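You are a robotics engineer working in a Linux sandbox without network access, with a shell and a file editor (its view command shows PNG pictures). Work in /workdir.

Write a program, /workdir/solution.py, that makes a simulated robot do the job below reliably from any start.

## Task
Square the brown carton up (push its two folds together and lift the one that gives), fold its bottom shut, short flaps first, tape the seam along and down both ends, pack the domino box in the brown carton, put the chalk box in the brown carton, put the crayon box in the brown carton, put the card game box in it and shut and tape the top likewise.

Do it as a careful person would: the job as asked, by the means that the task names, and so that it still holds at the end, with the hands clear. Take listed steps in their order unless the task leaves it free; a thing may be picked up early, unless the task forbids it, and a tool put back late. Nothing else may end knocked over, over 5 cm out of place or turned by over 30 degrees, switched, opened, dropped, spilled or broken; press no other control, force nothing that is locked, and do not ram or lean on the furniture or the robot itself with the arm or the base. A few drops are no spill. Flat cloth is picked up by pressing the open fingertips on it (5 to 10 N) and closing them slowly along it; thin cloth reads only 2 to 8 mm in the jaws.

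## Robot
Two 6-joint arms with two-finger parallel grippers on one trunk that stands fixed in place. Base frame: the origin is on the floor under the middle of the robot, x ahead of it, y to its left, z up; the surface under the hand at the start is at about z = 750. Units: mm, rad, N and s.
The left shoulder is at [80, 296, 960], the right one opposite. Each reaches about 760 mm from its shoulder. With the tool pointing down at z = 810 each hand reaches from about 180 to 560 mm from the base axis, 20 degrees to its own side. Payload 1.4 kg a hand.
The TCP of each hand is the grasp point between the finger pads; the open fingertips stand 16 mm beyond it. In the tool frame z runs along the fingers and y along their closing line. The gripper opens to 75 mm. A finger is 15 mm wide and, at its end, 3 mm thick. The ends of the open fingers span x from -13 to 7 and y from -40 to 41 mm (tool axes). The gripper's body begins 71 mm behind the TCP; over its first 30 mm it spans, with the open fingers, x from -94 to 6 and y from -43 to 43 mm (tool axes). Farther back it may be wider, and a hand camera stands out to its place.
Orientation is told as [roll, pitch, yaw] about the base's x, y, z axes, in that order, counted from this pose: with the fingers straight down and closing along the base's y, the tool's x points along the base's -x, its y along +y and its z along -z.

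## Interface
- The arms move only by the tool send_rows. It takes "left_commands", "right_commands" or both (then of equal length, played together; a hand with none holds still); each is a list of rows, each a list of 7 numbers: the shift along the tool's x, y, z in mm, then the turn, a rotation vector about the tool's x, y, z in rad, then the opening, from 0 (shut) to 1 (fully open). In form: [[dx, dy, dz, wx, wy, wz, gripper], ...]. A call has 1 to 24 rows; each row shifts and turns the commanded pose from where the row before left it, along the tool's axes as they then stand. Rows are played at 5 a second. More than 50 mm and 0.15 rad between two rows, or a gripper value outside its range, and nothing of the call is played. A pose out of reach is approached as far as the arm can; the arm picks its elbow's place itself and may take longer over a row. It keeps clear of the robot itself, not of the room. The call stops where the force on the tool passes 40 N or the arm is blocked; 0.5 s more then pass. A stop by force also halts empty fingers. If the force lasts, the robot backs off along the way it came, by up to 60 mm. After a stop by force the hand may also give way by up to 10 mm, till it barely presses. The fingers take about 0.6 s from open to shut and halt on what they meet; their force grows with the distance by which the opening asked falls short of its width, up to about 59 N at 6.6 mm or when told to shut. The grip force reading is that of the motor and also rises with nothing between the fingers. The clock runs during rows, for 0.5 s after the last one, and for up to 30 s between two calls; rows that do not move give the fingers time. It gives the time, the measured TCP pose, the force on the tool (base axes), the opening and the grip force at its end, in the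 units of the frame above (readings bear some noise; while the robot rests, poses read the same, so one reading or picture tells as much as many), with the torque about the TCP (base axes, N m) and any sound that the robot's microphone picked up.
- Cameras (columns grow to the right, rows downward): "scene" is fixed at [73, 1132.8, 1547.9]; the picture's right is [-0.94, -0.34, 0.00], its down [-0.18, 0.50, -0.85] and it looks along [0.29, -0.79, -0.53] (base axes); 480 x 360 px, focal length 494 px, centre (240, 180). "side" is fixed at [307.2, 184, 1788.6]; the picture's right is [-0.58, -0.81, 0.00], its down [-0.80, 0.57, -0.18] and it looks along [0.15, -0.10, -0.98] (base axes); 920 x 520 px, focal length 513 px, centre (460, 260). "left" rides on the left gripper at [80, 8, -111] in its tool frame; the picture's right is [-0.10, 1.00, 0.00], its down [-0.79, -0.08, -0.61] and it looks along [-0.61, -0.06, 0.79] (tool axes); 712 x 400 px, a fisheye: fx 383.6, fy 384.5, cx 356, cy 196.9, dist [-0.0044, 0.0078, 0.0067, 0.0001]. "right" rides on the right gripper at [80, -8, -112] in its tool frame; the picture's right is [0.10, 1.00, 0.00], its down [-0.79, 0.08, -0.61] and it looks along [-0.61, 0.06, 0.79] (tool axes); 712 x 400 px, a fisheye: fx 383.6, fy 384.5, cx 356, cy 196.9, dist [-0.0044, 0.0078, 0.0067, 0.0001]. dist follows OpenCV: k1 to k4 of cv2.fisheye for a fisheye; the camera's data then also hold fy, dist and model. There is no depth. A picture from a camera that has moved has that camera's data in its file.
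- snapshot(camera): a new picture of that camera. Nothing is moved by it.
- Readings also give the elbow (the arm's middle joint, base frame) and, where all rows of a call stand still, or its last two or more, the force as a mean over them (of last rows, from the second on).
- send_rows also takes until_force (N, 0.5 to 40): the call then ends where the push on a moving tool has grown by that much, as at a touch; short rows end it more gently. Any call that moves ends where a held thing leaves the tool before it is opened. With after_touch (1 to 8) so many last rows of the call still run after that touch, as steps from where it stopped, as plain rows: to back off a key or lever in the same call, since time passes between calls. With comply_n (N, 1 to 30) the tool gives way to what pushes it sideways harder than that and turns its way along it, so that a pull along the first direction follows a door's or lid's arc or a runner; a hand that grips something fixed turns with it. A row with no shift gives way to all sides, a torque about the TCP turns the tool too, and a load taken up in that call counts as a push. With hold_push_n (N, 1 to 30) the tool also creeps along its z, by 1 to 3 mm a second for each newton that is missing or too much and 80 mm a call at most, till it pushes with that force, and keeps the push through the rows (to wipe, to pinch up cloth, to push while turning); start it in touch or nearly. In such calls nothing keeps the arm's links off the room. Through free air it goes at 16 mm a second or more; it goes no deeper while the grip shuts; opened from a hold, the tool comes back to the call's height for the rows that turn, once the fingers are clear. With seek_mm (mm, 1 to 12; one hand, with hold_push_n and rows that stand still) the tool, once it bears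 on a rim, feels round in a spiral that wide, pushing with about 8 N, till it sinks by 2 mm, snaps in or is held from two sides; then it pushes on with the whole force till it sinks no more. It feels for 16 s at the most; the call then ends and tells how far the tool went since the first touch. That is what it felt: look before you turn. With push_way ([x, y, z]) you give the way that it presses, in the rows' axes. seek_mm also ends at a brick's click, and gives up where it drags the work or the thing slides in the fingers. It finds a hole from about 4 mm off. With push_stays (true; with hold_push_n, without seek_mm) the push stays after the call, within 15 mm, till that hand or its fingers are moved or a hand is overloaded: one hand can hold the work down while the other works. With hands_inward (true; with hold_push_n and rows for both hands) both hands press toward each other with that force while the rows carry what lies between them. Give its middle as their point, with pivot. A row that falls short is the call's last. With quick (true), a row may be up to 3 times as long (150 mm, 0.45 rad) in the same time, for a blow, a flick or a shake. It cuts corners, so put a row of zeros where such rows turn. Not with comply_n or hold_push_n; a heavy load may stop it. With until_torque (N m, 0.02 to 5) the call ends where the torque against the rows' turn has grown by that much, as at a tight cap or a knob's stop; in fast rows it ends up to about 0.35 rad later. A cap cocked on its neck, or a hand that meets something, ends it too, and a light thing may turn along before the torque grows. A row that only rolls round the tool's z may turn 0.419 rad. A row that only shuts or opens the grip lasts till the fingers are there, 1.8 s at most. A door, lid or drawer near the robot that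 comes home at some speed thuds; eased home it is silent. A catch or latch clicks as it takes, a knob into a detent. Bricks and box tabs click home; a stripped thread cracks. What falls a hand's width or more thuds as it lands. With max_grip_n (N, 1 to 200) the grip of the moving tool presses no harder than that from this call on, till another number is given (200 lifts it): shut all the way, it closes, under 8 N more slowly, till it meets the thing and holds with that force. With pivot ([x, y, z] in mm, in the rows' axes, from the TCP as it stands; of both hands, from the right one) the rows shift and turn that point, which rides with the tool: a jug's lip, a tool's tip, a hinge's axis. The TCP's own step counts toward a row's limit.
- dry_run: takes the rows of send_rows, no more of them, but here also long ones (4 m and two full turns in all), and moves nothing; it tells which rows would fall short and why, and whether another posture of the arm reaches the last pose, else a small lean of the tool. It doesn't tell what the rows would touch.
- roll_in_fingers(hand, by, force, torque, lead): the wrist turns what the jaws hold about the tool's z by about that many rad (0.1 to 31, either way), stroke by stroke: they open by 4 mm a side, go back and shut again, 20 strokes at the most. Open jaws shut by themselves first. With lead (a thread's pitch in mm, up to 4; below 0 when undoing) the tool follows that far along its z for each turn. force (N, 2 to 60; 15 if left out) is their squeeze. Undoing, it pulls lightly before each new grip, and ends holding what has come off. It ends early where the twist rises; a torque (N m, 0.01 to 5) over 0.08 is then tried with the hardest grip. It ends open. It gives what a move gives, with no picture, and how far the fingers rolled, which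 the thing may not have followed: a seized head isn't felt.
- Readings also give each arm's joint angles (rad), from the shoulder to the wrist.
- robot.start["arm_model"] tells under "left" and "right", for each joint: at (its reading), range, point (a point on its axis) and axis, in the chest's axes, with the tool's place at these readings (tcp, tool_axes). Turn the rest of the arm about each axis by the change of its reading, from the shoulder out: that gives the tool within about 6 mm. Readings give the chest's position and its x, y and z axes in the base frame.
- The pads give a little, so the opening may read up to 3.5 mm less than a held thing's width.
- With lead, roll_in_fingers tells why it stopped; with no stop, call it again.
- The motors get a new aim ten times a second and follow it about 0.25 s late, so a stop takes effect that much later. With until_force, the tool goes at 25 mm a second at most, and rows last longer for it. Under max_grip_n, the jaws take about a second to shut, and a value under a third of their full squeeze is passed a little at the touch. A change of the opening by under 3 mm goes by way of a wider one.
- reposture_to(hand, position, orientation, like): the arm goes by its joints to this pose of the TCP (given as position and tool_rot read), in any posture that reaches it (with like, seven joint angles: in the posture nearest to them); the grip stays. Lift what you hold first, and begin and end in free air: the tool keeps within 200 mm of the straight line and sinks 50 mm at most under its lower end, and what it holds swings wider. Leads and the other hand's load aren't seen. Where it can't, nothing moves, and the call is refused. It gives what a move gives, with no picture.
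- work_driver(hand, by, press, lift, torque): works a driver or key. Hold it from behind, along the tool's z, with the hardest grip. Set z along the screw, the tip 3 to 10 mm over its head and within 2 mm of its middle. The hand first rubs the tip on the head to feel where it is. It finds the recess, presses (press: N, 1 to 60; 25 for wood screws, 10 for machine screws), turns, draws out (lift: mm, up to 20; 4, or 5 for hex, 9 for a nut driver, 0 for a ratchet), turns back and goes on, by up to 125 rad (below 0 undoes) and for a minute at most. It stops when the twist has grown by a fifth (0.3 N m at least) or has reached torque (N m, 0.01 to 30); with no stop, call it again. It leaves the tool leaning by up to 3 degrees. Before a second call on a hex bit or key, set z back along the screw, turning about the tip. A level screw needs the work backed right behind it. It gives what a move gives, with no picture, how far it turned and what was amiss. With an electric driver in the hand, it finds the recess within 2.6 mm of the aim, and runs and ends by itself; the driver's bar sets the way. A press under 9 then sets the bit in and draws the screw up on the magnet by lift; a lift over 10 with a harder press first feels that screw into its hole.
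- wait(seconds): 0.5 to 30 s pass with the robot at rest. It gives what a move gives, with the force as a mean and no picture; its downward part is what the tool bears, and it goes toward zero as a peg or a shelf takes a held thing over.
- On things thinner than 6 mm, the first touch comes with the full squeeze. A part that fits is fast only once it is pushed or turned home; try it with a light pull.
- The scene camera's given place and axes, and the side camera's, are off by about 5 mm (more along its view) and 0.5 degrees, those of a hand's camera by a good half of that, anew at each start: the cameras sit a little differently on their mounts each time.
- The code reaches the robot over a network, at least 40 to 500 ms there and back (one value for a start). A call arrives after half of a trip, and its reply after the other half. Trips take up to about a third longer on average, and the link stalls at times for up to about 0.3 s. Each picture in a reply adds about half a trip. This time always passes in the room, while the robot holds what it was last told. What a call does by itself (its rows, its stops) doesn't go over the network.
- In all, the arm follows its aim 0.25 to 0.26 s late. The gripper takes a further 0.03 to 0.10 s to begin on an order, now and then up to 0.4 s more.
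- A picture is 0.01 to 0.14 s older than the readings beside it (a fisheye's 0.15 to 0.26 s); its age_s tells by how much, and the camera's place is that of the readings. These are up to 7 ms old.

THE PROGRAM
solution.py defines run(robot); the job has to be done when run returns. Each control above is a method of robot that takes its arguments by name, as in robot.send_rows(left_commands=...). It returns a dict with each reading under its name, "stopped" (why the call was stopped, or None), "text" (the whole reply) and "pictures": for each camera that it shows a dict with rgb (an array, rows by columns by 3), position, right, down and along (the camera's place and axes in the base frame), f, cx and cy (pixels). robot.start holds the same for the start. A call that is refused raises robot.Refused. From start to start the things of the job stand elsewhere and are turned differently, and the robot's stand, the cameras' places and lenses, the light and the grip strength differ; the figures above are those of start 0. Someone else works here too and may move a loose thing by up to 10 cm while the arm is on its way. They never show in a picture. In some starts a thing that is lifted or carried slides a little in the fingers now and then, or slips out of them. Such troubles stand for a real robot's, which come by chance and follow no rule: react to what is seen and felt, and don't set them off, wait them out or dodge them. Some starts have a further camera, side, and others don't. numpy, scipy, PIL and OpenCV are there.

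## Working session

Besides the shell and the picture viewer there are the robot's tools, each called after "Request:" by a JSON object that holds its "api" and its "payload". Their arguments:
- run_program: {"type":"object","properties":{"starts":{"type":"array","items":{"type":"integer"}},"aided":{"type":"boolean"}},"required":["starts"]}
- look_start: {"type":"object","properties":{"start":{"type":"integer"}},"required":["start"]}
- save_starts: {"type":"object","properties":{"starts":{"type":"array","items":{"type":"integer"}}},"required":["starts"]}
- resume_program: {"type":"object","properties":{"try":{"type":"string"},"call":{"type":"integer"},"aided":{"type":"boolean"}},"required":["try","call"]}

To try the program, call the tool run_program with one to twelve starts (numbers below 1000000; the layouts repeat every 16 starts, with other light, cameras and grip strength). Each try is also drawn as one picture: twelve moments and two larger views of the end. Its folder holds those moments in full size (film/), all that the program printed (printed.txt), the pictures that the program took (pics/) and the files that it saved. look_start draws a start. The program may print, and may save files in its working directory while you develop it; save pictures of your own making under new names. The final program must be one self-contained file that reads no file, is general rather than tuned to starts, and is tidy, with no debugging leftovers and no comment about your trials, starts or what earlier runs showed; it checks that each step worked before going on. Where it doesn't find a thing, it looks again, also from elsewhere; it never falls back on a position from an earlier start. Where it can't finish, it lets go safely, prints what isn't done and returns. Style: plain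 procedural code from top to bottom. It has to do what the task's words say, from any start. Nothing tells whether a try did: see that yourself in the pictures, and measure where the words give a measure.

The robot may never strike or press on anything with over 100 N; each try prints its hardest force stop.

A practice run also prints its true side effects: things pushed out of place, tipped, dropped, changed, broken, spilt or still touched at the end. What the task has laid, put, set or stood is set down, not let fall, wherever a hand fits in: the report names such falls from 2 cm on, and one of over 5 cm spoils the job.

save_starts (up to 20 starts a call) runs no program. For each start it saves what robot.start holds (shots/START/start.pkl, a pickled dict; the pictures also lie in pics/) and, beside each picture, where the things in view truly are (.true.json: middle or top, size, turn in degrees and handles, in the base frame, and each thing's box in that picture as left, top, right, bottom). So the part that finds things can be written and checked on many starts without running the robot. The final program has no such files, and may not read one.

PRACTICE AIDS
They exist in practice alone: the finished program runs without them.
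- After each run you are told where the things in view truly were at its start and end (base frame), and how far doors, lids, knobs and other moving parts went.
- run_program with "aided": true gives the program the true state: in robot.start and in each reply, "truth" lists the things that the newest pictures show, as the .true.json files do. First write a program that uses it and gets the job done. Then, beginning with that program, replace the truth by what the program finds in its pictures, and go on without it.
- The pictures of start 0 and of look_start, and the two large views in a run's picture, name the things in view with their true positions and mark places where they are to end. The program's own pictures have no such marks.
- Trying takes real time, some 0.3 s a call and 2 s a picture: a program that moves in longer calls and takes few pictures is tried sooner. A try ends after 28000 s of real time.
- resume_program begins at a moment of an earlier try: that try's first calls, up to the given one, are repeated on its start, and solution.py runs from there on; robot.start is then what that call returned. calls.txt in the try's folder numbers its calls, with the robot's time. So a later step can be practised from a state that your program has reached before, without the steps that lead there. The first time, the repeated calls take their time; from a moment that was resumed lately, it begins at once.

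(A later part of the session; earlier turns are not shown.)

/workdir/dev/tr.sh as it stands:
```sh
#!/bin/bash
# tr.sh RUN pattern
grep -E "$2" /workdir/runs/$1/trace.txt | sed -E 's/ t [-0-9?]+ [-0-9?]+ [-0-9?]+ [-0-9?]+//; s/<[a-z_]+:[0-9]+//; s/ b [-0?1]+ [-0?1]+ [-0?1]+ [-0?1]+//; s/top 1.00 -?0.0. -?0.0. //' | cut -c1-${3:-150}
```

Request:
{"api": "run_program", "payload": {"starts": [14,16,23,25,11,15], "aided": true}}

```text
start 14: the program ran to its end; ended at 225 s after 130 calls; force stops 0; side effects: toy carton back bottom is still touched; toy carton front bottom is still touched; tape gun is still touched; picture: runs/044_start14/film.png
truly, at the start (base frame, mm): domino box middle [502.0, 206.0, 777.0], turned 116.0 degrees; brown carton inside top [345.0, 30.0, 832.0], turned -90.0 degrees; chalk box middle [300.0, -275.0, 774.0], turned 2.0 degrees; crayon box middle [313.0, 296.0, 773.0], turned -127.0 degrees; card game box middle [499.0, -278.0, 771.0], turned -105.0 degrees; brown carton back bottom flap middle [304.0, -110.0, 770.0], turned to 0.0 degrees (shut 90.0, open 0.0); brown carton left bottom flap middle [308.0, 60.0, 767.0], turned to 0.0 degrees (shut 90.0, open 0.0); brown carton back wall middle [390.0, -110.0, 770.0], turned to 178.0 degrees (shut 90.0, open 0.0); brown carton left wall middle [390.0, 60.0, 767.0], turned to 2.0 degrees (shut 90.0, open 0.0); brown carton front bottom flap middle [304.0, 30.0, 761.0], turned to 0.0 degrees (shut 90.0, open 0.0); black work board middle [390.0, -40.0, 754.0], turned -90.0 degrees; brown carton back top flap middle [476.0, -110.0, 770.0], turned to 0.0 degrees (shut 90.0, open 0.0); brown carton left top flap middle [472.0, 60.0, 767.0], turned to 0.0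 degrees (shut 90.0, open 0.0); brown carton front top flap middle [476.0, 30.0, 761.0], turned to 0.0 degrees (shut 90.0, open 0.0); base tier left door middle [368.0, 434.0, 871.0], turned to 0.0 degrees (shut 0.0, open 150.0); red tape gun middle [398.0, -400.0, 788.0], turned 0.0 degrees
truly, at the end (base frame, mm): brown carton middle [330.0, -30.0, 880.0], turned -40.0 degrees; domino box middle [531.0, 218.0, 777.0], turned 90.0 degrees; brown carton inside top [376.0, 24.0, 925.0], turned -40.0 degrees; chalk box middle [300.0, -275.0, 774.0], turned 2.0 degrees; crayon box middle [313.0, 296.0, 773.0], turned -127.0 degrees; card game box middle [499.0, -278.0, 771.0], turned -105.0 degrees; brown carton left bottom flap middle [325.0, 67.0, 928.0], turned to 88.4 degrees (shut 90.0, open 0.0); red tape gun middle [502.0, -98.0, 1116.0], turned -87.0 degrees; brown carton front bottom flap middle [348.0, -8.0, 951.0], turned to 55.4 degrees (shut 90.0, open 0.0); brown carton left wall middle [298.0, 90.0, 880.0], turned to 89.9 degrees (shut 90.0, open 0.0); brown carton back bottom flap middle [400.0, 54.0, 943.0], turned to 70.9 degrees (shut 90.0, open 0.0); brown carton back wall middle [422.0, 79.0, 880.0], turned to 90.1 degrees (shut 90.0, open 0.0); brown carton right bottom flap middle [426.0, -18.0, 928.0], turned to 88.4 degrees (shut 90.0, open 0.0); brown carton left top flap middle [298.0, 90.0, 798.0], turned to 0.0 degrees (shut 90.0, open 0.0); brown carton front top flap middle [330.0, -30.0, 794.0], turned to 1.5 degrees (shut 90.0, open 0.0); brown carton right wall middle [454.0, -41.0, 880.0], turned to 89.9 degrees (shut 90.0, open 0.0)
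truly, parts that move: brown carton back bottom flap turns from 90 (shut) to 0 (open) degrees: 0 at the start, 0 to 90.3 on the way, 70.9 at the end; brown carton left bottom flap turns from 90 (shut) to 0 (open) degrees: 0 at the start, 0 to 136.2 on the way, 88.4 at the end; brown carton back wall turns from 90 (shut) to 0 (open) degrees: 178 at the start, 45 to 178 on the way, 90.1 at the end; brown carton left wall turns from 90 (shut) to 0 (open) degrees: 2 at the start, 2 to 135 on the way, 89.9 at the end; brown carton front bottom flap turns from 90 (shut) to 0 (open) degrees: 0 at the start, 0 to 90.3 on the way, 55.4 at the end; brown carton back top flap turns from 90 (shut) to 0 (open) degrees: 0 at the start, -2.9 to 1.5 on the way, 0.5 at the end; brown carton left top flap turns from 90 (shut) to 0 (open) degrees: 0 at the start, 0 to 0 on the way, 0 at the end; brown carton front top flap turns from 90 (shut) to 0 (open) degrees: 0 at the start, -0.1 to 5.9 on the way, 1.5 at the end
step 0 call 0 t 0.0 C 390 -41 766 top 1.00 0.00 0.00 az 90 th 2 b 0 ? 0 0 t 0 ? 0 0
step 1 call 21 t 25.3 C 390 -40 766 top 1.00 0.00 -0.00 az 90 th 2 b 0 ? 0 0 t ? ? 0 0
step 2 call 52 t 84.9 C 388 31 833 top 1.00 0.01 -0.00 az 91 th 91 b 0 -0 0 0 t 0 -0 ? 0
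step 3 call 62 t 107.8 C 383 20 880 top -0.00 0.00 -1.00 az 92 th 89 b 0 -0 0 0 t 0 -0 1 ?
step 4 call 97 t 173.6 C 376 24 880 top 0.00 0.00 -1.00 az 140 th 90 b 87 87 53 53 t 0 ? 2 0
roller error [  7.  -14.4  -3. ]
    if i<(steps_ or len(J.STEPS)): J.STEPS[i]()
                                   ~~~~~~~~~~^^
  File "c_steps.py", line 802, in <lambda>
  File "c_steps.py", line 729, in tape_seam
  File "c_steps.py", line 697, in run_tape
  File "a_motion.py", line 259, in move
job.Trouble: stopped in row 22 (left hand): the arm was blocked (hand on something outside); the commanded pose is now the measured one
 C 376 25 880 top 0.00 0.00 -1.00 az 140 th 90 b 88 88 55 71 t 0 ? 2 ?

start 16: the program ran to its end; ended at 144 s after 71 calls; force stops 0; side effects: none; picture: runs/044_start16/film.png
truly, at the start (base frame, mm): brown carton middle [480.0, 166.0, 761.0], turned -90.0 degrees; domino box middle [538.0, 413.0, 777.0], turned -88.0 degrees; brown carton inside top [435.0, 166.0, 832.0], turned -90.0 degrees; chalk box middle [390.0, -139.0, 774.0], turned 2.0 degrees; crayon box middle [426.0, 330.0, 773.0], turned -171.0 degrees; card game box middle [562.0, -149.0, 771.0], turned -14.0 degrees; brown carton back bottom flap middle [394.0, 26.0, 770.0], turned to 0.0 degrees (shut 90.0, open 0.0); base tier left door middle [436.0, 587.0, 871.0], turned to 0.0 degrees (shut 0.0, open 150.0); brown carton back wall middle [480.0, 26.0, 770.0], turned to 178.0 degrees (shut 90.0, open 0.0); base tier left snap bead middle [312.0, 788.0, 967.0], slid to 0.0 (shut 0.0, open 4.0); brown carton front bottom flap middle [394.0, 166.0, 761.0], turned to 0.0 degrees (shut 90.0, open 0.0); base tier left side panel middle [310.0, 788.0, 872.0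], turned to 90.0 degrees (shut 0.0, open 90.0); black work board middle [480.0, 96.0, 754.0], turned -90.0 degrees; brown carton left bottom flap middle [398.0, 196.0, 767.0], turned to 0.0 degrees (shut 90.0, open 0.0); base tier front snap bead middle [545.0, 589.0, 967.0], slid to 0.0 (shut 0.0, open 4.0); brown carton back top flap middle [567.0, 26.0, 770.0], turned to 0.0 degrees (shut 90.0, open 0.0)
truly, at the end (base frame, mm): brown carton middle [480.0, 166.0, 761.0], turned -90.0 degrees; domino box middle [538.0, 413.0, 777.0], turned -88.0 degrees; brown carton inside top [435.0, 166.0, 832.0], turned -90.0 degrees; chalk box middle [390.0, -139.0, 774.0], turned 2.0 degrees; crayon box middle [426.0, 330.0, 773.0], turned -171.0 degrees; card game box middle [562.0, -149.0, 771.0], turned -14.0 degrees; red tape gun middle [489.0, -263.0, 788.0], turned 0.0 degrees; brown carton right bottom flap middle [398.0, -4.0, 763.0], turned to -0.0 degrees (shut 90.0, open 0.0); brown carton back bottom flap middle [394.0, 26.0, 770.0], turned to 0.0 degrees (shut 90.0, open 0.0); brown carton right wall middle [480.0, -4.0, 763.0], turned to 2.0 degrees (shut 90.0, open 0.0); brown carton left bottom flap middle [398.0, 196.0, 767.0], turned to 0.0 degrees (shut 90.0, open 0.0); brown carton front bottom flap middle [394.0, 166.0, 761.0], turned to 0.0 degrees (shut 90.0, open 0.0); brown carton back wall middle [480.0, 26.0, 770.0], turned to 178.0 degrees (shut 90.0, open 0.0); brown carton left wall middle [480.0, 196.0, 767.0], turned to 2.0 degrees (shut 90.0, open 0.0)
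truly, parts that move: brown carton back bottom flap turns from 90 (shut) to 0 (open) degrees: 0 at the start, 0 to 0 on the way, 0 at the end; base tier left door turns from 0 (shut) to 150 (open) degrees: 0 at the start, 0 to 0 on the way, 0 at the end; brown carton back wall turns from 90 (shut) to 0 (open) degrees: 178 at the start, 178 to 178 on the way, 178 at the end; base tier left snap bead slides from 0 (shut) to 4 (open) mm: 0 at the start, 0 to 0 on the way, 0 at the end; brown carton front bottom flap turns from 90 (shut) to 0 (open) degrees: 0 at the start, 0 to 0 on the way, 0 at the end; base tier left side panel turns from 0 (shut) to 90 (open) degrees: 90 at the start, 90 to 90 on the way, 90 at the end; brown carton left bottom flap turns from 90 (shut) to 0 (open) degrees: 0 at the start, 0 to 0 on the way, 0 at the end; base tier front snap bead slides from 0 (shut) to 4 (open) mm: 0 at the start, 0 to 0 on the way, 0 at the end
step 0 call 0 t 0.0 C 480 96 766 top 1.00 0.00 -0.00 az 90 th 2 b 0 ? 0 0 t ? ? ? 0
    if i<(steps_ or len(J.STEPS)): J.STEPS[i]()
                                   ~~~~~~~~~~^^
  File "c_steps.py", line 788, in prepare
  File "c_steps.py", line 200, in clear_areas
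  File "c_steps.py", line 184, in move_box_clear
  File "c_steps.py", line 145, in pick_box
job.Trouble: the chalk box could not be gripped
 C 480 96 765 top 1.00 -0.00 -0.00 az 90 th 2 b 0 -0 0 0 t ? ? ? ?

start 23: the program ran to its end; ended at 199 s after 118 calls; force stops 0; side effects: none; picture: runs/044_start23/film.png
truly, at the start (base frame, mm): brown carton middle [331.0, 82.0, 761.0], turned -96.0 degrees; domino box middle [533.0, 178.0, 777.0], turned 82.0 degrees; brown carton inside top [287.0, 86.0, 832.0], turned -96.0 degrees; chalk box middle [288.0, -311.0, 774.0], turned -109.0 degrees; crayon box middle [433.0, 246.0, 773.0], turned 30.0 degrees; card game box middle [495.0, -323.0, 771.0], turned -69.0 degrees; brown carton back wall middle [316.0, -57.0, 770.0], turned to 178.0 degrees (shut 90.0, open 0.0); base tier left door middle [336.0, 387.0, 871.0], turned to 0.0 degrees (shut 0.0, open 150.0); base tier front snap bead middle [445.0, 389.0, 967.0], slid to 0.0 (shut 0.0, open 4.0); brown carton left wall middle [334.0, 112.0, 767.0], turned to 2.0 degrees (shut 90.0, open 0.0); brown carton back bottom flap middle [230.0, -48.0, 770.0], turned to 0.0 degrees (shut 90.0, open 0.0); brown carton back top flap middle [402.0, -67.0, 770.0], turned to 0.0 degrees (shut 90.0, open 0.0); brown carton left bottom flap middle [252.0, 121.0, 767.0], turned to 0.0 degrees (shut 90.0, open 0.0); black work board middle [390.0, -90.0, 754.0], turned -90.0 degrees; brown carton left top flap middle [416.0, 103.0, 767.0], turned to 0.0 degrees (shut 90.0, open 0.0); brown carton front bottom flap middle [245.0, 91.0, 761.0], turned to 0.0 degrees (shut 90.0, open 0.0)
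truly, at the end (base frame, mm): brown carton middle [372.0, 27.0, 761.0], turned -106.0 degrees; domino box middle [545.0, 185.0, 777.0], turned 89.0 degrees; brown carton inside top [330.0, 40.0, 832.0], turned -106.0 degrees; chalk box middle [280.0, -306.0, 774.0], turned 164.0 degrees; crayon box middle [428.0, 275.0, 773.0], turned -1.0 degrees; card game box middle [495.0, -323.0, 771.0], turned -69.0 degrees; brown carton back bottom flap middle [291.0, 55.0, 904.0], turned to 0.0 degrees (shut 90.0, open 0.0); brown carton back wall middle [373.0, 31.0, 904.0], turned to 88.6 degrees (shut 90.0, open 0.0); brown carton right bottom flap middle [265.0, -45.0, 833.0], turned to -0.0 degrees (shut 90.0, open 0.0); brown carton left bottom flap middle [323.0, 150.0, 833.0], turned to 0.0 degrees (shut 90.0, open 0.0); brown carton right wall middle [344.0, -69.0, 833.0], turned to 91.4 degrees (shut 90.0, open 0.0); brown carton back top flap middle [456.0, 7.0, 904.0], turned to 0.0 degrees (shut 90.0, open 0.0); brown carton left wall middle [402.0, 127.0, 833.0], turned to 91.4 degrees (shut 90.0, open 0.0); brown carton right top flap middle [423.0, -92.0, 833.0], turned to 0.0 degrees (shut 90.0, open 0.0); brown carton front bottom flap middle [290.0, 52.0, 761.0], turned to 0.3 degrees (shut 90.0, open 0.0); brown carton left top flap middle [481.0, 104.0, 833.0], turned to 0.0 degrees (shut 90.0, open 0.0)
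truly, parts that move: brown carton back wall turns from 90 (shut) to 0 (open) degrees: 178 at the start, 45 to 178 on the way, 88.6 at the end; base tier left door turns from 0 (shut) to 150 (open) degrees: 0 at the start, 0 to 0 on the way, 0 at the end; base tier front snap bead slides from 0 (shut) to 4 (open) mm: 0 at the start, 0 to 0 on the way, 0 at the end; brown carton left wall turns from 90 (shut) to 0 (open) degrees: 2 at the start, 2 to 135 on the way, 91.4 at the end; brown carton back bottom flap turns from 90 (shut) to 0 (open) degrees: 0 at the start, 0 to 0 on the way, 0 at the end; brown carton back top flap turns from 90 (shut) to 0 (open) degrees: 0 at the start, 0 to 0 on the way, 0 at the end; brown carton left bottom flap turns from 90 (shut) to 0 (open) degrees: 0 at the start, 0 to 0 on the way, 0 at the end; brown carton left top flap turns from 90 (shut) to 0 (open) degrees: 0 at the start, 0 to 0 on the way, 0 at the end
step 0 call 0 t 0.0 C 323 12 766 top 0.99 -0.11 0.00 az 84 th 2 b 0 ? 0 0 t 0 ? ? 0
step 1 call 87 t 130.8 C 357 -46 766 top 0.97 -0.25 0.01 az 75 th 2 b 0 -0 0 0 t ? ? ? 0
step 2 call 118 t 197.4 C 373 29 833 top 0.96 -0.28 0.00 az 74 th 91 b 0 -0 0 0 t 0 0 ? 0
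  File "/workdir/dev/aid.py", line 109, in run
    if i<(steps_ or len(J.STEPS)): J.STEPS[i]()
                                   ~~~~~~~~~~^^
  File "c_steps.py", line 427, in stand_bottom_up
  File "c_steps.py", line 407, in tip_over
  File "a_motion.py", line 337, in swing
job.Trouble: the right hand cannot reach
 C 373 29 833 top 0.96 -0.28 0.00 az 74 th 91 b 0 -0 0 0 t 0 0 ? 0

start 25: the program ran to its end; ended at 255 s after 146 calls; force stops 0; side effects: toy carton back bottom is still touched; toy carton front bottom is still touched; tape gun is still touched; picture: runs/044_start25/film.png
truly, at the start (base frame, mm): brown carton middle [390.0, 80.0, 761.0], turned -90.0 degrees; domino box middle [513.0, 315.0, 777.0], turned -111.0 degrees; brown carton inside top [345.0, 80.0, 832.0], turned -90.0 degrees; chalk box middle [235.0, -83.0, 774.0], turned -96.0 degrees; crayon box middle [234.0, 249.0, 773.0], turned 110.0 degrees; card game box middle [515.0, -232.0, 771.0], turned 25.0 degrees; brown carton back bottom flap middle [304.0, -60.0, 770.0], turned to 0.0 degrees (shut 90.0, open 0.0); brown carton left bottom flap middle [308.0, 110.0, 767.0], turned to 0.0 degrees (shut 90.0, open 0.0); brown carton back wall middle [390.0, -60.0, 770.0], turned to 178.0 degrees (shut 90.0, open 0.0); brown carton left wall middle [390.0, 110.0, 767.0], turned to 2.0 degrees (shut 90.0, open 0.0); brown carton front bottom flap middle [304.0, 80.0, 761.0], turned to 0.0 degrees (shut 90.0, open 0.0); black work board middle [390.0, 10.0, 754.0], turned -90.0 degrees; brown carton left top flap middle [472.0, 110.0, 767.0], turned to 0.0 degrees (shut 90.0, open 0.0); base tier left door middle [358.0, 484.0, 871.0], turned to 0.0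 degrees (shut 0.0, open 150.0); brown carton back top flap middle [476.0, -60.0, 770.0], turned to 0.0 degrees (shut 90.0, open 0.0); brown carton front top flap middle [476.0, 80.0, 761.0], turned to 0.0 degrees (shut 90.0, open 0.0)
truly, at the end (base frame, mm): brown carton middle [328.0, -45.0, 880.0], turned -39.0 degrees; domino box middle [529.0, 319.0, 777.0], turned 94.0 degrees; brown carton inside top [373.0, 10.0, 925.0], turned -39.0 degrees; chalk box middle [223.0, -159.0, 774.0], turned -90.0 degrees; crayon box middle [234.0, 249.0, 773.0], turned 110.0 degrees; card game box middle [515.0, -232.0, 771.0], turned 25.0 degrees; brown carton left bottom flap middle [322.0, 50.0, 927.0], turned to 90.3 degrees (shut 90.0, open 0.0); brown carton back bottom flap middle [402.0, 40.0, 949.0], turned to 59.5 degrees (shut 90.0, open 0.0); red tape gun middle [485.0, -106.0, 992.0], turned -89.0 degrees; brown carton front bottom flap middle [349.0, -19.0, 941.0], turned to 73.6 degrees (shut 90.0, open 0.0); brown carton left wall middle [295.0, 73.0, 880.0], turned to 88.1 degrees (shut 90.0, open 0.0); brown carton back wall middle [421.0, 64.0, 880.0], turned to 91.9 degrees (shut 90.0, open 0.0); brown carton right bottom flap middle [426.0, -32.0, 928.0], turned to 88.5 degrees (shut 90.0, open 0.0); brown carton right wall middle [454.0, -55.0, 880.0], turned to 88.1 degrees (shut 90.0, open 0.0); brown carton left top flap middle [295.0, 73.0, 798.0], turned to 0.0 degrees (shut 90.0, open 0.0); brown carton back top flap middle [421.0, 63.0, 794.0], turned to 0.8 degrees (shut 90.0, open 0.0)
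truly, parts that move: brown carton back bottom flap turns from 90 (shut) to 0 (open) degrees: 0 at the start, -3.5 to 90.4 on the way, 59.5 at the end; brown carton left bottom flap turns from 90 (shut) to 0 (open) degrees: 0 at the start, 0 to 150.7 on the way, 90.3 at the end; brown carton back wall turns from 90 (shut) to 0 (open) degrees: 178 at the start, 45 to 178 on the way, 91.9 at the end; brown carton left wall turns from 90 (shut) to 0 (open) degrees: 2 at the start, 2 to 135 on the way, 88.1 at the end; brown carton front bottom flap turns from 90 (shut) to 0 (open) degrees: 0 at the start, 0 to 90.4 on the way, 73.6 at the end; brown carton left top flap turns from 90 (shut) to 0 (open) degrees: 0 at the start, 0 to 0 on the way, 0 at the end; base tier left door turns from 0 (shut) to 150 (open) degrees: 0 at the start, 0 to 0 on the way, 0 at the end; brown carton back top flap turns from 90 (shut) to 0 (open) degrees: 0 at the start, -2.7 to 0.8 on the way, 0.8 at the end
step 0 call 0 t 0.0 C 390 9 766 top 1.00 0.00 0.00 az 90 th 2 b 0 ? 0 0 t 0 ? 0 0
step 1 call 38 t 52.7 C 390 9 766 top 1.00 -0.00 0.00 az 90 th 2 b 0 ? 0 0 t 0 ? 0 0
step 2 call 69 t 112.6 C 391 86 833 top 1.00 -0.00 0.00 az 90 th 92 b 0 0 1 0 t 0 -0 ? 0
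step 3 call 79 t 135.5 C 377 26 880 top 0.00 -0.00 -1.00 az 91 th 88 b 0 0 1 0 t 0 -0 0 ?
step 4 call 114 t 202.3 C 374 9 880 top -0.00 -0.00 -1.00 az 141 th 88 b 90 88 53 53 t 0 ? 1 1
roller error [-1.5 -0.4  0.4]
                                   ~~~~~~~~~~^^
  File "c_steps.py", line 802, in <lambda>
  File "c_steps.py", line 729, in tape_seam
  File "c_steps.py", line 699, in run_tape
  File "c_steps.py", line 692, in roll
  File "a_motion.py", line 259, in move
job.Trouble: stopped in row 7 (left hand): the arm was blocked (hand on something outside); the commanded pose is now the measured one
 C 374 9 880 top -0.00 0.00 -1.00 az 141 th 88 b 90 88 74 60 t 0 ? ? 1

start 11: the program ran to its end; ended at 78 s after 52 calls; force stops 0; side effects: toy carton is still touched; toy carton back is still touched; toy carton left is still touched; picture: runs/044_start11/film.png
truly, at the start (base frame, mm): brown carton middle [490.0, 130.0, 761.0], turned -90.0 degrees; domino box middle [580.0, 341.0, 777.0], turned 95.0 degrees; brown carton inside top [445.0, 130.0, 832.0], turned -90.0 degrees; chalk box middle [337.0, 72.0, 774.0], turned -93.0 degrees; crayon box middle [380.0, 378.0, 773.0], turned -120.0 degrees; card game box middle [652.0, -99.0, 771.0], turned -81.0 degrees; brown carton back bottom flap middle [404.0, -10.0, 770.0], turned to 0.0 degrees (shut 90.0, open 0.0); brown carton left bottom flap middle [408.0, 160.0, 767.0], turned to 0.0 degrees (shut 90.0, open 0.0); brown carton front bottom flap middle [404.0, 130.0, 761.0], turned to 0.0 degrees (shut 90.0, open 0.0); brown carton left wall middle [490.0, 160.0, 767.0], turned to 2.0 degrees (shut 90.0, open 0.0); brown carton back wall middle [490.0, -10.0, 770.0], turned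 to 178.0 degrees (shut 90.0, open 0.0); black work board middle [490.0, 60.0, 754.0], turned -90.0 degrees; base tier left door middle [437.0, 527.0, 871.0], turned to 0.0 degrees (shut 0.0, open 150.0); brown carton left top flap middle [572.0, 160.0, 767.0], turned to 0.0 degrees (shut 90.0, open 0.0); brown carton front top flap middle [576.0, 130.0, 761.0], turned to 0.0 degrees (shut 90.0, open 0.0); brown carton back top flap middle [576.0, -10.0, 770.0], turned to 0.0 degrees (shut 90.0, open 0.0)
truly, at the end (base frame, mm): brown carton middle [446.0, 113.0, 761.0], turned -91.0 degrees; domino box middle [580.0, 341.0, 777.0], turned 95.0 degrees; brown carton inside top [401.0, 114.0, 833.0], turned -91.0 degrees; chalk box middle [360.0, 284.0, 774.0], turned -30.0 degrees; crayon box middle [380.0, 378.0, 773.0], turned -120.0 degrees; card game box middle [652.0, -99.0, 771.0], turned -81.0 degrees; brown carton right wall middle [444.0, -57.0, 763.0], turned to 2.0 degrees (shut 90.0, open 0.0); brown carton left wall middle [446.0, 143.0, 767.0], turned to 2.0 degrees (shut 90.0, open 0.0); brown carton back wall middle [445.0, -27.0, 769.0], turned to 178.0 degrees (shut 90.0, open 0.0); brown carton right bottom flap middle [362.0, -56.0, 763.0], turned to 0.0 degrees (shut 90.0, open 0.0); brown carton left top flap middle [529.0, 143.0, 767.0], turned to 0.0 degrees (shut 90.0, open 0.0); brown carton left bottom flap middle [364.0, 144.0, 767.0], turned to -0.0 degrees (shut 90.0, open 0.0); brown carton back bottom flap middle [358.0, -26.0, 769.0], turned to 0.4 degrees (shut 90.0, open 0.0); brown carton back top flap middle [531.0, -27.0, 769.0], turned to 0.0 degrees (shut 90.0, open 0.0); brown carton front top flap middle [532.0, 112.0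, 761.0], turned to 0.1 degrees (shut 90.0, open 0.0); brown carton front bottom flap middle [360.0, 114.0, 761.0], turned to 0.4 degrees (shut 90.0, open 0.0)
truly, parts that move: brown carton back bottom flap turns from 90 (shut) to 0 (open) degrees: 0 at the start, 0 to 1 on the way, 0.4 at the end; brown carton left bottom flap turns from 90 (shut) to 0 (open) degrees: 0 at the start, 0 to 0 on the way, -0 at the end; brown carton front bottom flap turns from 90 (shut) to 0 (open) degrees: 0 at the start, 0 to 0.4 on the way, 0.4 at the end; brown carton left wall turns from 90 (shut) to 0 (open) degrees: 2 at the start, 2 to 2 on the way, 2 at the end; brown carton back wall turns from 90 (shut) to 0 (open) degrees: 178 at the start, 178 to 178 on the way, 178 at the end; base tier left door turns from 0 (shut) to 150 (open) degrees: 0 at the start, 0 to 0 on the way, 0 at the end; brown carton left top flap turns from 90 (shut) to 0 (open) degrees: 0 at the start, 0 to 0 on the way, 0 at the end; brown carton front top flap turns from 90 (shut) to 0 (open) degrees: 0 at the start, 0 to 0.1 on the way, 0.1 at the end
step 0 call 0 t 0.0 C 490 59 766 top 1.00 0.00 0.00 az 90 th 2 b 0 ? 0 0 t 0 ? 0 0
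step 1 call 44 t 61.4 C 445 39 766 top 1.00 0.02 0.00 az 91 th 2 b 0 ? 0 0 t 0 ? 0 0
    if i<(steps_ or len(J.STEPS)): J.STEPS[i]()
                                   ~~~~~~~~~~^^
  File "c_steps.py", line 367, in square_up
  File "c_steps.py", line 312, in open_tube
  File "c_steps.py", line 310, in raise_corner
  File "a_motion.py", line 259, in move
job.Trouble: stopped in row 18 (right hand): the arm was blocked (hand on something outside); the commanded pose is now the measured one
 C 445 44 765 top 1.00 -0.01 0.00 az 89 th 2 b -0 0 0 0 t 0 ? 0 0

start 15: the program ran to its end; ended at 263 s after 148 calls; force stops 0; side effects: toy carton back bottom is still touched; toy carton front bottom is still touched; tape gun is still touched; picture: runs/044_start15/film.png
truly, at the start (base frame, mm): brown carton middle [390.0, 30.0, 761.0], turned -90.0 degrees; domino box middle [478.0, 226.0, 777.0], turned -77.0 degrees; brown carton inside top [345.0, 30.0, 832.0], turned -90.0 degrees; chalk box middle [213.0, -34.0, 774.0], turned -99.0 degrees; crayon box middle [359.0, 306.0, 773.0], turned 56.0 degrees; card game box middle [435.0, -275.0, 771.0], turned 5.0 degrees; brown carton back bottom flap middle [304.0, -110.0, 770.0], turned to 0.0 degrees (shut 90.0, open 0.0); brown carton back wall middle [390.0, -110.0, 770.0], turned to 178.0 degrees (shut 90.0, open 0.0); black work board middle [390.0, -40.0, 754.0], turned -90.0 degrees; brown carton left wall middle [390.0, 60.0, 767.0], turned to 2.0 degrees (shut 90.0, open 0.0); brown carton left bottom flap middle [308.0, 60.0, 767.0], turned to 0.0 degrees (shut 90.0, open 0.0); brown carton front bottom flap middle [304.0, 30.0, 761.0], turned to 0.0 degrees (shut 90.0, open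 0.0); brown carton back top flap middle [476.0, -110.0, 770.0], turned to 0.0 degrees (shut 90.0, open 0.0); base tier left door middle [336.0, 437.0, 871.0], turned to 0.0 degrees (shut 0.0, open 150.0); base tier front snap bead middle [445.0, 439.0, 967.0], slid to 0.0 (shut 0.0, open 4.0); brown carton left top flap middle [472.0, 60.0, 767.0], turned to 0.0 degrees (shut 90.0, open 0.0)
truly, at the end (base frame, mm): brown carton middle [332.0, -26.0, 880.0], turned -40.0 degrees; domino box middle [534.0, 220.0, 777.0], turned -92.0 degrees; brown carton inside top [378.0, 29.0, 925.0], turned -40.0 degrees; chalk box middle [213.0, -34.0, 774.0], turned -99.0 degrees; crayon box middle [359.0, 306.0, 773.0], turned 56.0 degrees; card game box middle [518.0, -259.0, 771.0], turned -1.0 degrees; brown carton left bottom flap middle [329.0, 69.0, 928.0], turned to 88.9 degrees (shut 90.0, open 0.0); red tape gun middle [504.0, -89.0, 1113.0], turned -95.0 degrees; brown carton back bottom flap middle [408.0, 58.0, 949.0], turned to 59.2 degrees (shut 90.0, open 0.0); brown carton front bottom flap middle [354.0, 0.0, 943.0], turned to 70.4 degrees (shut 90.0, open 0.0); brown carton left wall middle [302.0, 93.0, 880.0], turned to 88.2 degrees (shut 90.0, open 0.0); brown carton back wall middle [428.0, 82.0, 880.0], turned to 91.8 degrees (shut 90.0, open 0.0); brown carton right bottom flap middle [431.0, -14.0, 928.0], turned to 88.5 degrees (shut 90.0, open 0.0); brown carton left top flap middle [302.0, 93.0, 798.0], turned to 0.0 degrees (shut 90.0, open 0.0); brown carton right wall middle [458.0, -37.0, 880.0], turned to 88.2 degrees (shut 90.0, open 0.0); brown carton back top flap middle [427.0, 81.0, 794.0], turned to 0.7 degrees (shut 90.0, open 0.0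)
truly, parts that move: brown carton back bottom flap turns from 90 (shut) to 0 (open) degrees: 0 at the start, 0 to 90.3 on the way, 59.2 at the end; brown carton back wall turns from 90 (shut) to 0 (open) degrees: 178 at the start, 45 to 178 on the way, 91.8 at the end; brown carton left wall turns from 90 (shut) to 0 (open) degrees: 2 at the start, 2 to 135 on the way, 88.2 at the end; brown carton left bottom flap turns from 90 (shut) to 0 (open) degrees: 0 at the start, 0 to 142.6 on the way, 88.9 at the end; brown carton front bottom flap turns from 90 (shut) to 0 (open) degrees: 0 at the start, 0 to 90.3 on the way, 70.4 at the end; brown carton back top flap turns from 90 (shut) to 0 (open) degrees: 0 at the start, -3.8 to 0.9 on the way, 0.7 at the end; base tier left door turns from 0 (shut) to 150 (open) degrees: 0 at the start, 0 to 0 on the way, 0 at the end; base tier front snap bead slides from 0 (shut) to 4 (open) mm: 0 at the start, 0 to 0 on the way, 0 at the end
step 0 call 0 t 0.0 C 390 -41 766 top 1.00 -0.00 0.00 az 90 th 2 b 0 ? 0 0 t 0 ? ? 0
step 1 call 39 t 52.7 C 390 -40 765 top 1.00 -0.00 -0.00 az 90 th 2 b 0 -0 0 0 t ? ? ? ?
step 2 call 70 t 114.3 C 388 25 833 top 1.00 -0.00 -0.00 az 90 th 91 b 0 -0 0 0 t 0 -0 ? 0
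step 3 call 80 t 137.9 C 387 14 880 top -0.00 0.00 -1.00 az 90 th 90 b 0 -0 0 0 t 0 -0 1 ?
step 4 call 115 t 207.6 C 380 28 880 top 0.00 0.00 -1.00 az 140 th 88 b 88 88 53 53 t 0 ? 2 1
roller error [-1.2  2.7 -5.8]
    if i<(steps_ or len(J.STEPS)): J.STEPS[i]()
                                   ~~~~~~~~~~^^
  File "c_steps.py", line 802, in <lambda>
  File "c_steps.py", line 729, in tape_seam
  File "c_steps.py", line 697, in run_tape
  File "a_motion.py", line 259, in move
job.Trouble: stopped in row 22 (left hand): the arm was blocked (hand on something outside); the commanded pose is now the measured one
 C 380 28 880 top -0.00 0.00 -1.00 az 140 th 88 b 89 88 70 59 t 0 ? ? 1
```

```bash
cd /workdir; dev/tr.sh 044_start14 "run_tape" 220; echo; dev/tr.sh 044_start25 "run_tape|roll:" 220; echo; dev/tr.sh 044_start16 "." 200 | head -40
```

```text
126 t217 run_tape:685 r[4 0 -4 F 1 -1 -3 w22] | C 376 24 880 top -0.00 0.00 -1.00 az 140 th 90 b 87 87 53 53 roller -165 -6 68 
129 t219 run_tape:696 l[1 -2 2 F 1 -0 1 w68] | C 376 24 880 top -0.00 0.00 -1.00 az 140 th 90 b 87 87 53 53 roller -164 -6 68 
130 t224 run_tape:697 l[1 -5 8 F -0 1 3 w68] | C 376 25 880 top 0.00 0.00 -1.00 az 140 th 90 b 88 88 55 71 roller -146 -33 38 stopped in row 22 (left hand): the arm was blocked (hand on something outside); the commanded 

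141 t246 run_tape:685 r[2 -1 -7 F 0 0 -3 w22] | C 374 9 880 top -0.00 -0.00 -1.00 az 141 th 88 b 90 88 53 53 roller -148 -4 68 
144 t248 run_tape:696 l[-0 -1 2 F 0 -1 1 w68] | C 374 9 880 top -0.00 -0.00 -1.00 az 141 th 88 b 90 88 53 53 roller -148 -4 68 
145 t253 run_tape:697 l[-2 2 3 F -1 -0 18 w68] | C 374 9 880 top -0.00 0.00 -1.00 az 141 th 88 b 90 90 90 90 roller -149 -5 68 
146 t255 roll:692 l[14 -8 29 F -0 1 2 w68] r[-12 -6 -36 F -0 0 -4 w22] | C 374 9 880 top -0.00 0.00 -1.00 az 141 th 88 b 90 88 74 60 roller -123 -36 -85 stopped in row 7 (left hand): the arm was blocked (hand on somethin

1 t2  l[2 2 -4 F 0 -0 -1 w75] r[0 1 -2 F 1 1 0 w75] | C 480 95 766 az 90 th 2 
6 t10 approach:76 l[1 0 2 F -2 3 -2 w71] | C 480 96 766 az 90 th 2 domi 538 413 777 y-88 t0 chal 390 -139 774 y2 t0 cray 426 330 773 y-171 t0 card 562 -149 771 y-14 t0 
7 t11 approach:77 l[1 1 -3 F 2 -4 1 w71] | C 480 96 766 az 90 th 2 
9 t13 pick_box:133 l[2 0 42 F -3 3 -1 w71] | C 480 96 766 az 90 th 2 left hand out of reach, approached as far as the arm can: row 1 (row 1: the arm would meet the other arm; short by 9.0 mm and 0.017
10 t15 pick_box:134 l[2 -1 42 F 3 -2 -0 w71] | C 480 96 766 az 90 th 2 
11 t19 pick_box:135 l[2 -0 39 F 0 -1 0 w0] | C 480 96 766 az 90 th 2 
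12 t21 pick_box:136 l[-0 4 33 F 2 -4 -0 w0] | C 480 96 766 az 90 th 2 
13 t23 pick_box:141 l[0 1 41 F -0 0 0 w70] | C 480 96 766 az 90 th 2 
14 t25 pick_box:142 l[0 2 40 F -1 -0 -0 w75] | C 480 96 766 az 90 th 2 
15 t26 lift_away:81 l[-2 5 32 F 2 -3 0 w75] | C 480 96 766 az 90 th 2 
16 t29 pick_box:144 l[-9 16 13 F 0 -2 1 w75] | C 480 96 765 az 90 th 2 
17 t33 approach:76 l[-5 7 40 F -2 3 -1 w70] | C 480 96 766 az 90 th 2 
18 t34 approach:77 l[-1 4 38 F 2 -2 1 w70] | C 480 96 766 az 90 th 2 
20 t36 pick_box:133 l[-0 3 38 F -1 2 -0 w70] | C 480 96 766 az 90 th 2 
21 t38 pick_box:134 l[2 -1 39 F -3 3 -0 w70] | C 480 96 766 az 90 th 2 
22 t42 pick_box:135 l[2 -0 36 F -0 0 -0 w0] | C 480 96 766 az 90 th 2 
23 t44 pick_box:136 l[0 3 32 F 3 -3 -1 w0] | C 480 96 766 az 90 th 2 
24 t46 pick_box:141 l[-1 1 40 F -1 0 0 w71] | C 480 96 766 az 90 th 2 
25 t48 pick_box:142 l[-1 2 39 F 0 1 -0 w75] | C 480 96 766 az 90 th 2 
26 t49 lift_away:81 l[-3 6 34 F 2 -3 -0 w75] | C 480 96 766 az 90 th 2 
27 t53 pick_box:144 l[-10 15 19 F -1 -0 0 w75] | C 480 96 765 az 90 th 2 
28 t56 approach:76 l[-2 7 40 F 0 -2 0 w71] | C 480 96 766 az 90 th 2 
29 t57 approach:77 l[-3 5 32 F 0 -0 -0 w71] | C 480 96 766 az 90 th 2 
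31 t60 pick_box:133 l[0 0 41 F 0 -1 0 w71] | C 480 96 766 az 90 th 2 left hand out of reach, approached as far as the arm can: row 2 (row 2: the arm would meet the other arm; short by 4.0 mm and 0.0 r
32 t62 pick_box:134 l[1 -2 46 F 0 0 -1 w71] | C 480 96 766 az 90 th 2 
33 t66 pick_box:135 l[1 -2 42 F 1 -1 -0 w0] | C 480 96 766 az 90 th 2 
34 t67 pick_box:136 l[-0 3 36 F 3 -3 -0 w0] | C 480 96 766 az 90 th 2 
35 t68 pick_box:141 l[-0 0 44 F -2 2 1 w71] | C 480 96 766 az 90 th 2 
36 t70 pick_box:142 l[-0 0 44 F -0 1 0 w75] | C 480 96 766 az 90 th 2 
37 t72 lift_away:81 l[-4 4 39 F 3 -3 1 w75] | C 480 96 766 az 90 th 2 
38 t75 pick_box:144 l[-13 18 17 F 1 -1 1 w75] | C 480 96 765 az 90 th 2 
39 t78 approach:76 l[-5 5 44 F -3 3 -1 w71] | C 480 96 766 az 90 th 2 
40 t80 approach:77 l[-4 5 36 F 1 -2 1 w71] | C 480 96 766 az 90 th 2 
42 t82 pick_box:133 l[-1 3 44 F -1 2 0 w71] | C 480 96 766 az 90 th 2 
43 t84 pick_box:134 l[2 0 45 F 0 0 0 w71] | C 480 96 766 az 90 th 2 
44 t88 pick_box:135 l[2 2 42 F -1 -1 1 w0] | C 480 96 766 az 90 th 2 
45 t90 pick_box:136 l[-1 2 37 F -0 0 -1 w0] | C 480 96 766 az 90 th 2 
46 t92 pick_box:141 l[1 2 46 F 2 -2 1 w71] | C 480 96 766 az 90 th 2 
47 t93 pick_box:142 l[0 2 44 F 1 0 -1 w75] | C 480 96 766 az 90 th 2 
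48 t95 lift_away:81 l[-1 5 40 F 1 -3 -0 w75] | C 480 96 766 az 90 th 2 
```

```bash
cd /workdir; dev/tr.sh 044_start11 "slide|open_tube|raise" 200; echo;  dev/tr.sh 044_start23 "slide" 200; grep -n "astride\|def hold\|def tape" dev/steps.py dev/s1[0-3].py | head -20
```

```text
21 t31 approach:76 l[2 -4 0 F -2 1 0 w75] | C 490 59 766 az 90 th 2 
22 t32 approach:77 l[-1 -4 -5 F -2 1 1 w75] | C 490 59 766 az 90 th 2 
23 t34 slide_flat_carton:234 l[2 -3 3 F -4 2 1 w75] | C 490 59 766 az 90 th 2 
24 t35 slide_flat_carton:235 l[1 -2 7 F -0 0 3 w75] | C 490 59 766 az 90 th 2 
25 t36 slide_flat_carton:236 l[1 -1 0 F -1 1 4 w75] | C 490 59 765 az 90 th 2 
26 t39 slide_flat_carton:238 l[5 -2 1 F 2 1 4 w75] | C 457 45 766 az 91 th 2 
27 t41 slide_flat_carton:245 l[2 2 -4 F -0 1 -1 w75] | C 457 45 766 az 91 th 2 
28 t42 lift_away:81 l[2 3 -2 F -0 -0 -1 w75] | C 457 45 766 az 91 th 2 
29 t45 slide_flat_carton:248 l[5 2 2 F 1 0 1 w75] | C 457 45 766 az 91 th 2 
33 t48 approach:76 l[-1 -3 2 F 1 -2 -0 w75] | C 457 45 766 az 91 th 2 
34 t50 approach:77 l[-2 -3 3 F -2 0 0 w75] | C 457 45 766 az 91 th 2 
35 t51 slide_flat_carton:234 l[-0 -4 4 F 1 0 1 w75] | C 457 45 766 az 91 th 2 
36 t52 slide_flat_carton:235 l[1 -2 7 F -0 1 3 w75] | C 457 45 766 az 91 th 2 
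37 t54 slide_flat_carton:236 l[1 -2 1 F -0 1 4 w75] | C 457 45 765 az 91 th 2 
38 t56 slide_flat_carton:238 l[3 -3 1 F 2 0 5 w75] | C 445 39 765 az 91 th 2 
39 t58 slide_flat_carton:245 l[-0 0 -4 F -1 1 -1 w75] | C 445 39 766 az 91 th 2 
40 t59 lift_away:81 l[-0 2 -1 F -2 1 -1 w75] | C 445 39 766 az 91 th 2 
41 t61 slide_flat_carton:248 l[2 1 -1 F 2 -0 0 w75] | C 445 39 766 az 91 th 2 
45 t66 open_tube:287 l[2 -1 -2 F -2 -1 0 w15] r[-1 -3 2 F -2 -0 0 w0] | C 445 39 766 az 91 th 2 
49 t69 open_tube:294 l[2 0 1 F -1 0 -2 w0] r[3 -0 4 F -0 -0 0 w0] | C 446 39 765 az 91 th 2 
50 t71 open_tube:296 l[1 0 2 F -0 -0 -0 w0] r[2 -0 4 F 1 1 4 w0] | C 445 39 765 az 91 th 2 
51 t73 open_tube:297 l[-1 -0 -5 F 1 5 1 w0] r[1 8 -1 F -1 -3 0 w0] | C 445 42 765 az 91 th 2 
52 t78 raise_corner:310 l[6 2 -4 F 0 0 1 w0] r[-6 0 -3 F -1 1 -0 w0] | C 445 44 765 az 89 th 2 stopped in row 18 (right hand): the arm was blocked (hand on something outside); the commanded pose is no

52 t83 approach:76 l[-1 1 1 F -1 0 -1 w75] | C 323 12 766 top 0.99 -0.11 0.00 az 84 th 2 
53 t84 approach:77 l[1 0 0 F 0 -0 -2 w75] | C 323 12 766 top 0.99 -0.11 0.00 az 84 th 2 
54 t85 slide_flat_carton:234 l[1 1 2 F -0 -0 0 w75] | C 323 12 766 top 0.99 -0.11 0.00 az 84 th 2 
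55 t87 slide_flat_carton:235 l[1 -0 8 F -0 0 3 w75] | C 323 12 766 top 0.99 -0.11 0.00 az 84 th 2 
56 t88 slide_flat_carton:236 l[1 -0 1 F -0 -1 4 w75] | C 323 12 766 top 0.99 -0.11 0.00 az 84 th 2 
57 t92 slide_flat_carton:238 l[1 5 4 F -2 2 4 w75] | C 343 -20 765 top 0.98 -0.21 -0.00 az 78 th 2 
58 t94 slide_flat_carton:245 l[2 4 -7 F 0 0 -0 w75] | C 343 -20 765 top 0.98 -0.21 -0.00 az 78 th 2 
59 t95 lift_away:81 l[7 0 0 F 2 -3 0 w75] | C 343 -20 765 top 0.98 -0.21 -0.00 az 78 th 2 
60 t97 slide_flat_carton:248 l[2 -4 -1 F 1 0 1 w75] | C 343 -20 765 top 0.98 -0.21 -0.00 az 78 th 2 
64 t101 approach:76 l[-1 1 3 F -2 1 -1 w75] | C 343 -20 766 top 0.98 -0.21 -0.00 az 78 th 2 
65 t102 approach:77 l[0 0 2 F -1 0 0 w75] | C 343 -20 766 top 0.98 -0.21 -0.00 az 78 th 2 
66 t103 slide_flat_carton:234 l[-1 0 4 F 0 1 0 w75] | C 343 -20 766 top 0.98 -0.21 -0.00 az 78 th 2 
67 t105 slide_flat_carton:235 l[0 1 8 F -2 0 2 w75] | C 343 -20 766 top 0.98 -0.21 -0.00 az 78 th 2 
68 t106 slide_flat_carton:236 l[0 1 2 F 1 -1 4 w75] | C 343 -20 766 top 0.98 -0.21 -0.00 az 78 th 2 
69 t109 slide_flat_carton:238 l[1 4 3 F -2 2 3 w75] | C 350 -35 765 top 0.97 -0.24 -0.00 az 76 th 2 
70 t111 slide_flat_carton:245 l[-1 4 -6 F 0 -0 0 w75] | C 350 -35 765 top 0.97 -0.24 -0.00 az 76 th 2 
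71 t112 lift_away:81 l[-0 2 -5 F -1 2 -0 w75] | C 350 -35 765 top 0.97 -0.24 -0.00 az 76 th 2 
72 t114 slide_flat_carton:248 l[2 -0 0 F -0 1 0 w75] | C 350 -35 766 top 0.97 -0.24 0.01 az 76 th 2 
76 t118 approach:76 l[-2 -1 3 F 1 -0 0 w75] | C 350 -35 766 top 0.97 -0.24 -0.00 az 76 th 2 
77 t119 approach:77 l[0 -2 3 F -0 1 -1 w75] | C 350 -35 766 top 0.97 -0.24 -0.00 az 76 th 2 
78 t120 slide_flat_carton:234 l[-0 -2 3 F 0 -1 -0 w75] | C 350 -35 766 top 0.97 -0.24 -0.00 az 76 th 2 
79 t122 slide_flat_carton:235 l[-0 -1 8 F -0 0 2 w75] | C 350 -35 766 top 0.97 -0.24 -0.00 az 76 th 2 
80 t123 slide_flat_carton:236 l[-0 -1 2 F -1 -0 5 w75] | C 350 -35 765 top 0.97 -0.24 0.00 az 76 th 2 
81 t125 slide_flat_carton:238 l[-2 4 3 F -2 2 4 w75] | C 356 -46 765 top 0.97 -0.25 -0.00 az 75 th 2 
82 t127 slide_flat_carton:245 l[1 3 -5 F -0 0 -1 w75] | C 357 -46 766 top 0.97 -0.25 -0.00 az 75 th 2 
83 t128 lift_away:81 l[2 -1 -0 F -0 0 0 w75] | C 357 -46 766 top 0.97 -0.25 -0.00 az 75 th 2 
84 t131 slide_flat_carton:248 l[1 -4 -0 F 0 0 1 w75] | C 357 -46 766 top 0.97 -0.25 0.01 az 75 th 2 
dev/steps.py:131:def astride(c,e,at,up=0,F=0,lean=55,g=1):
```

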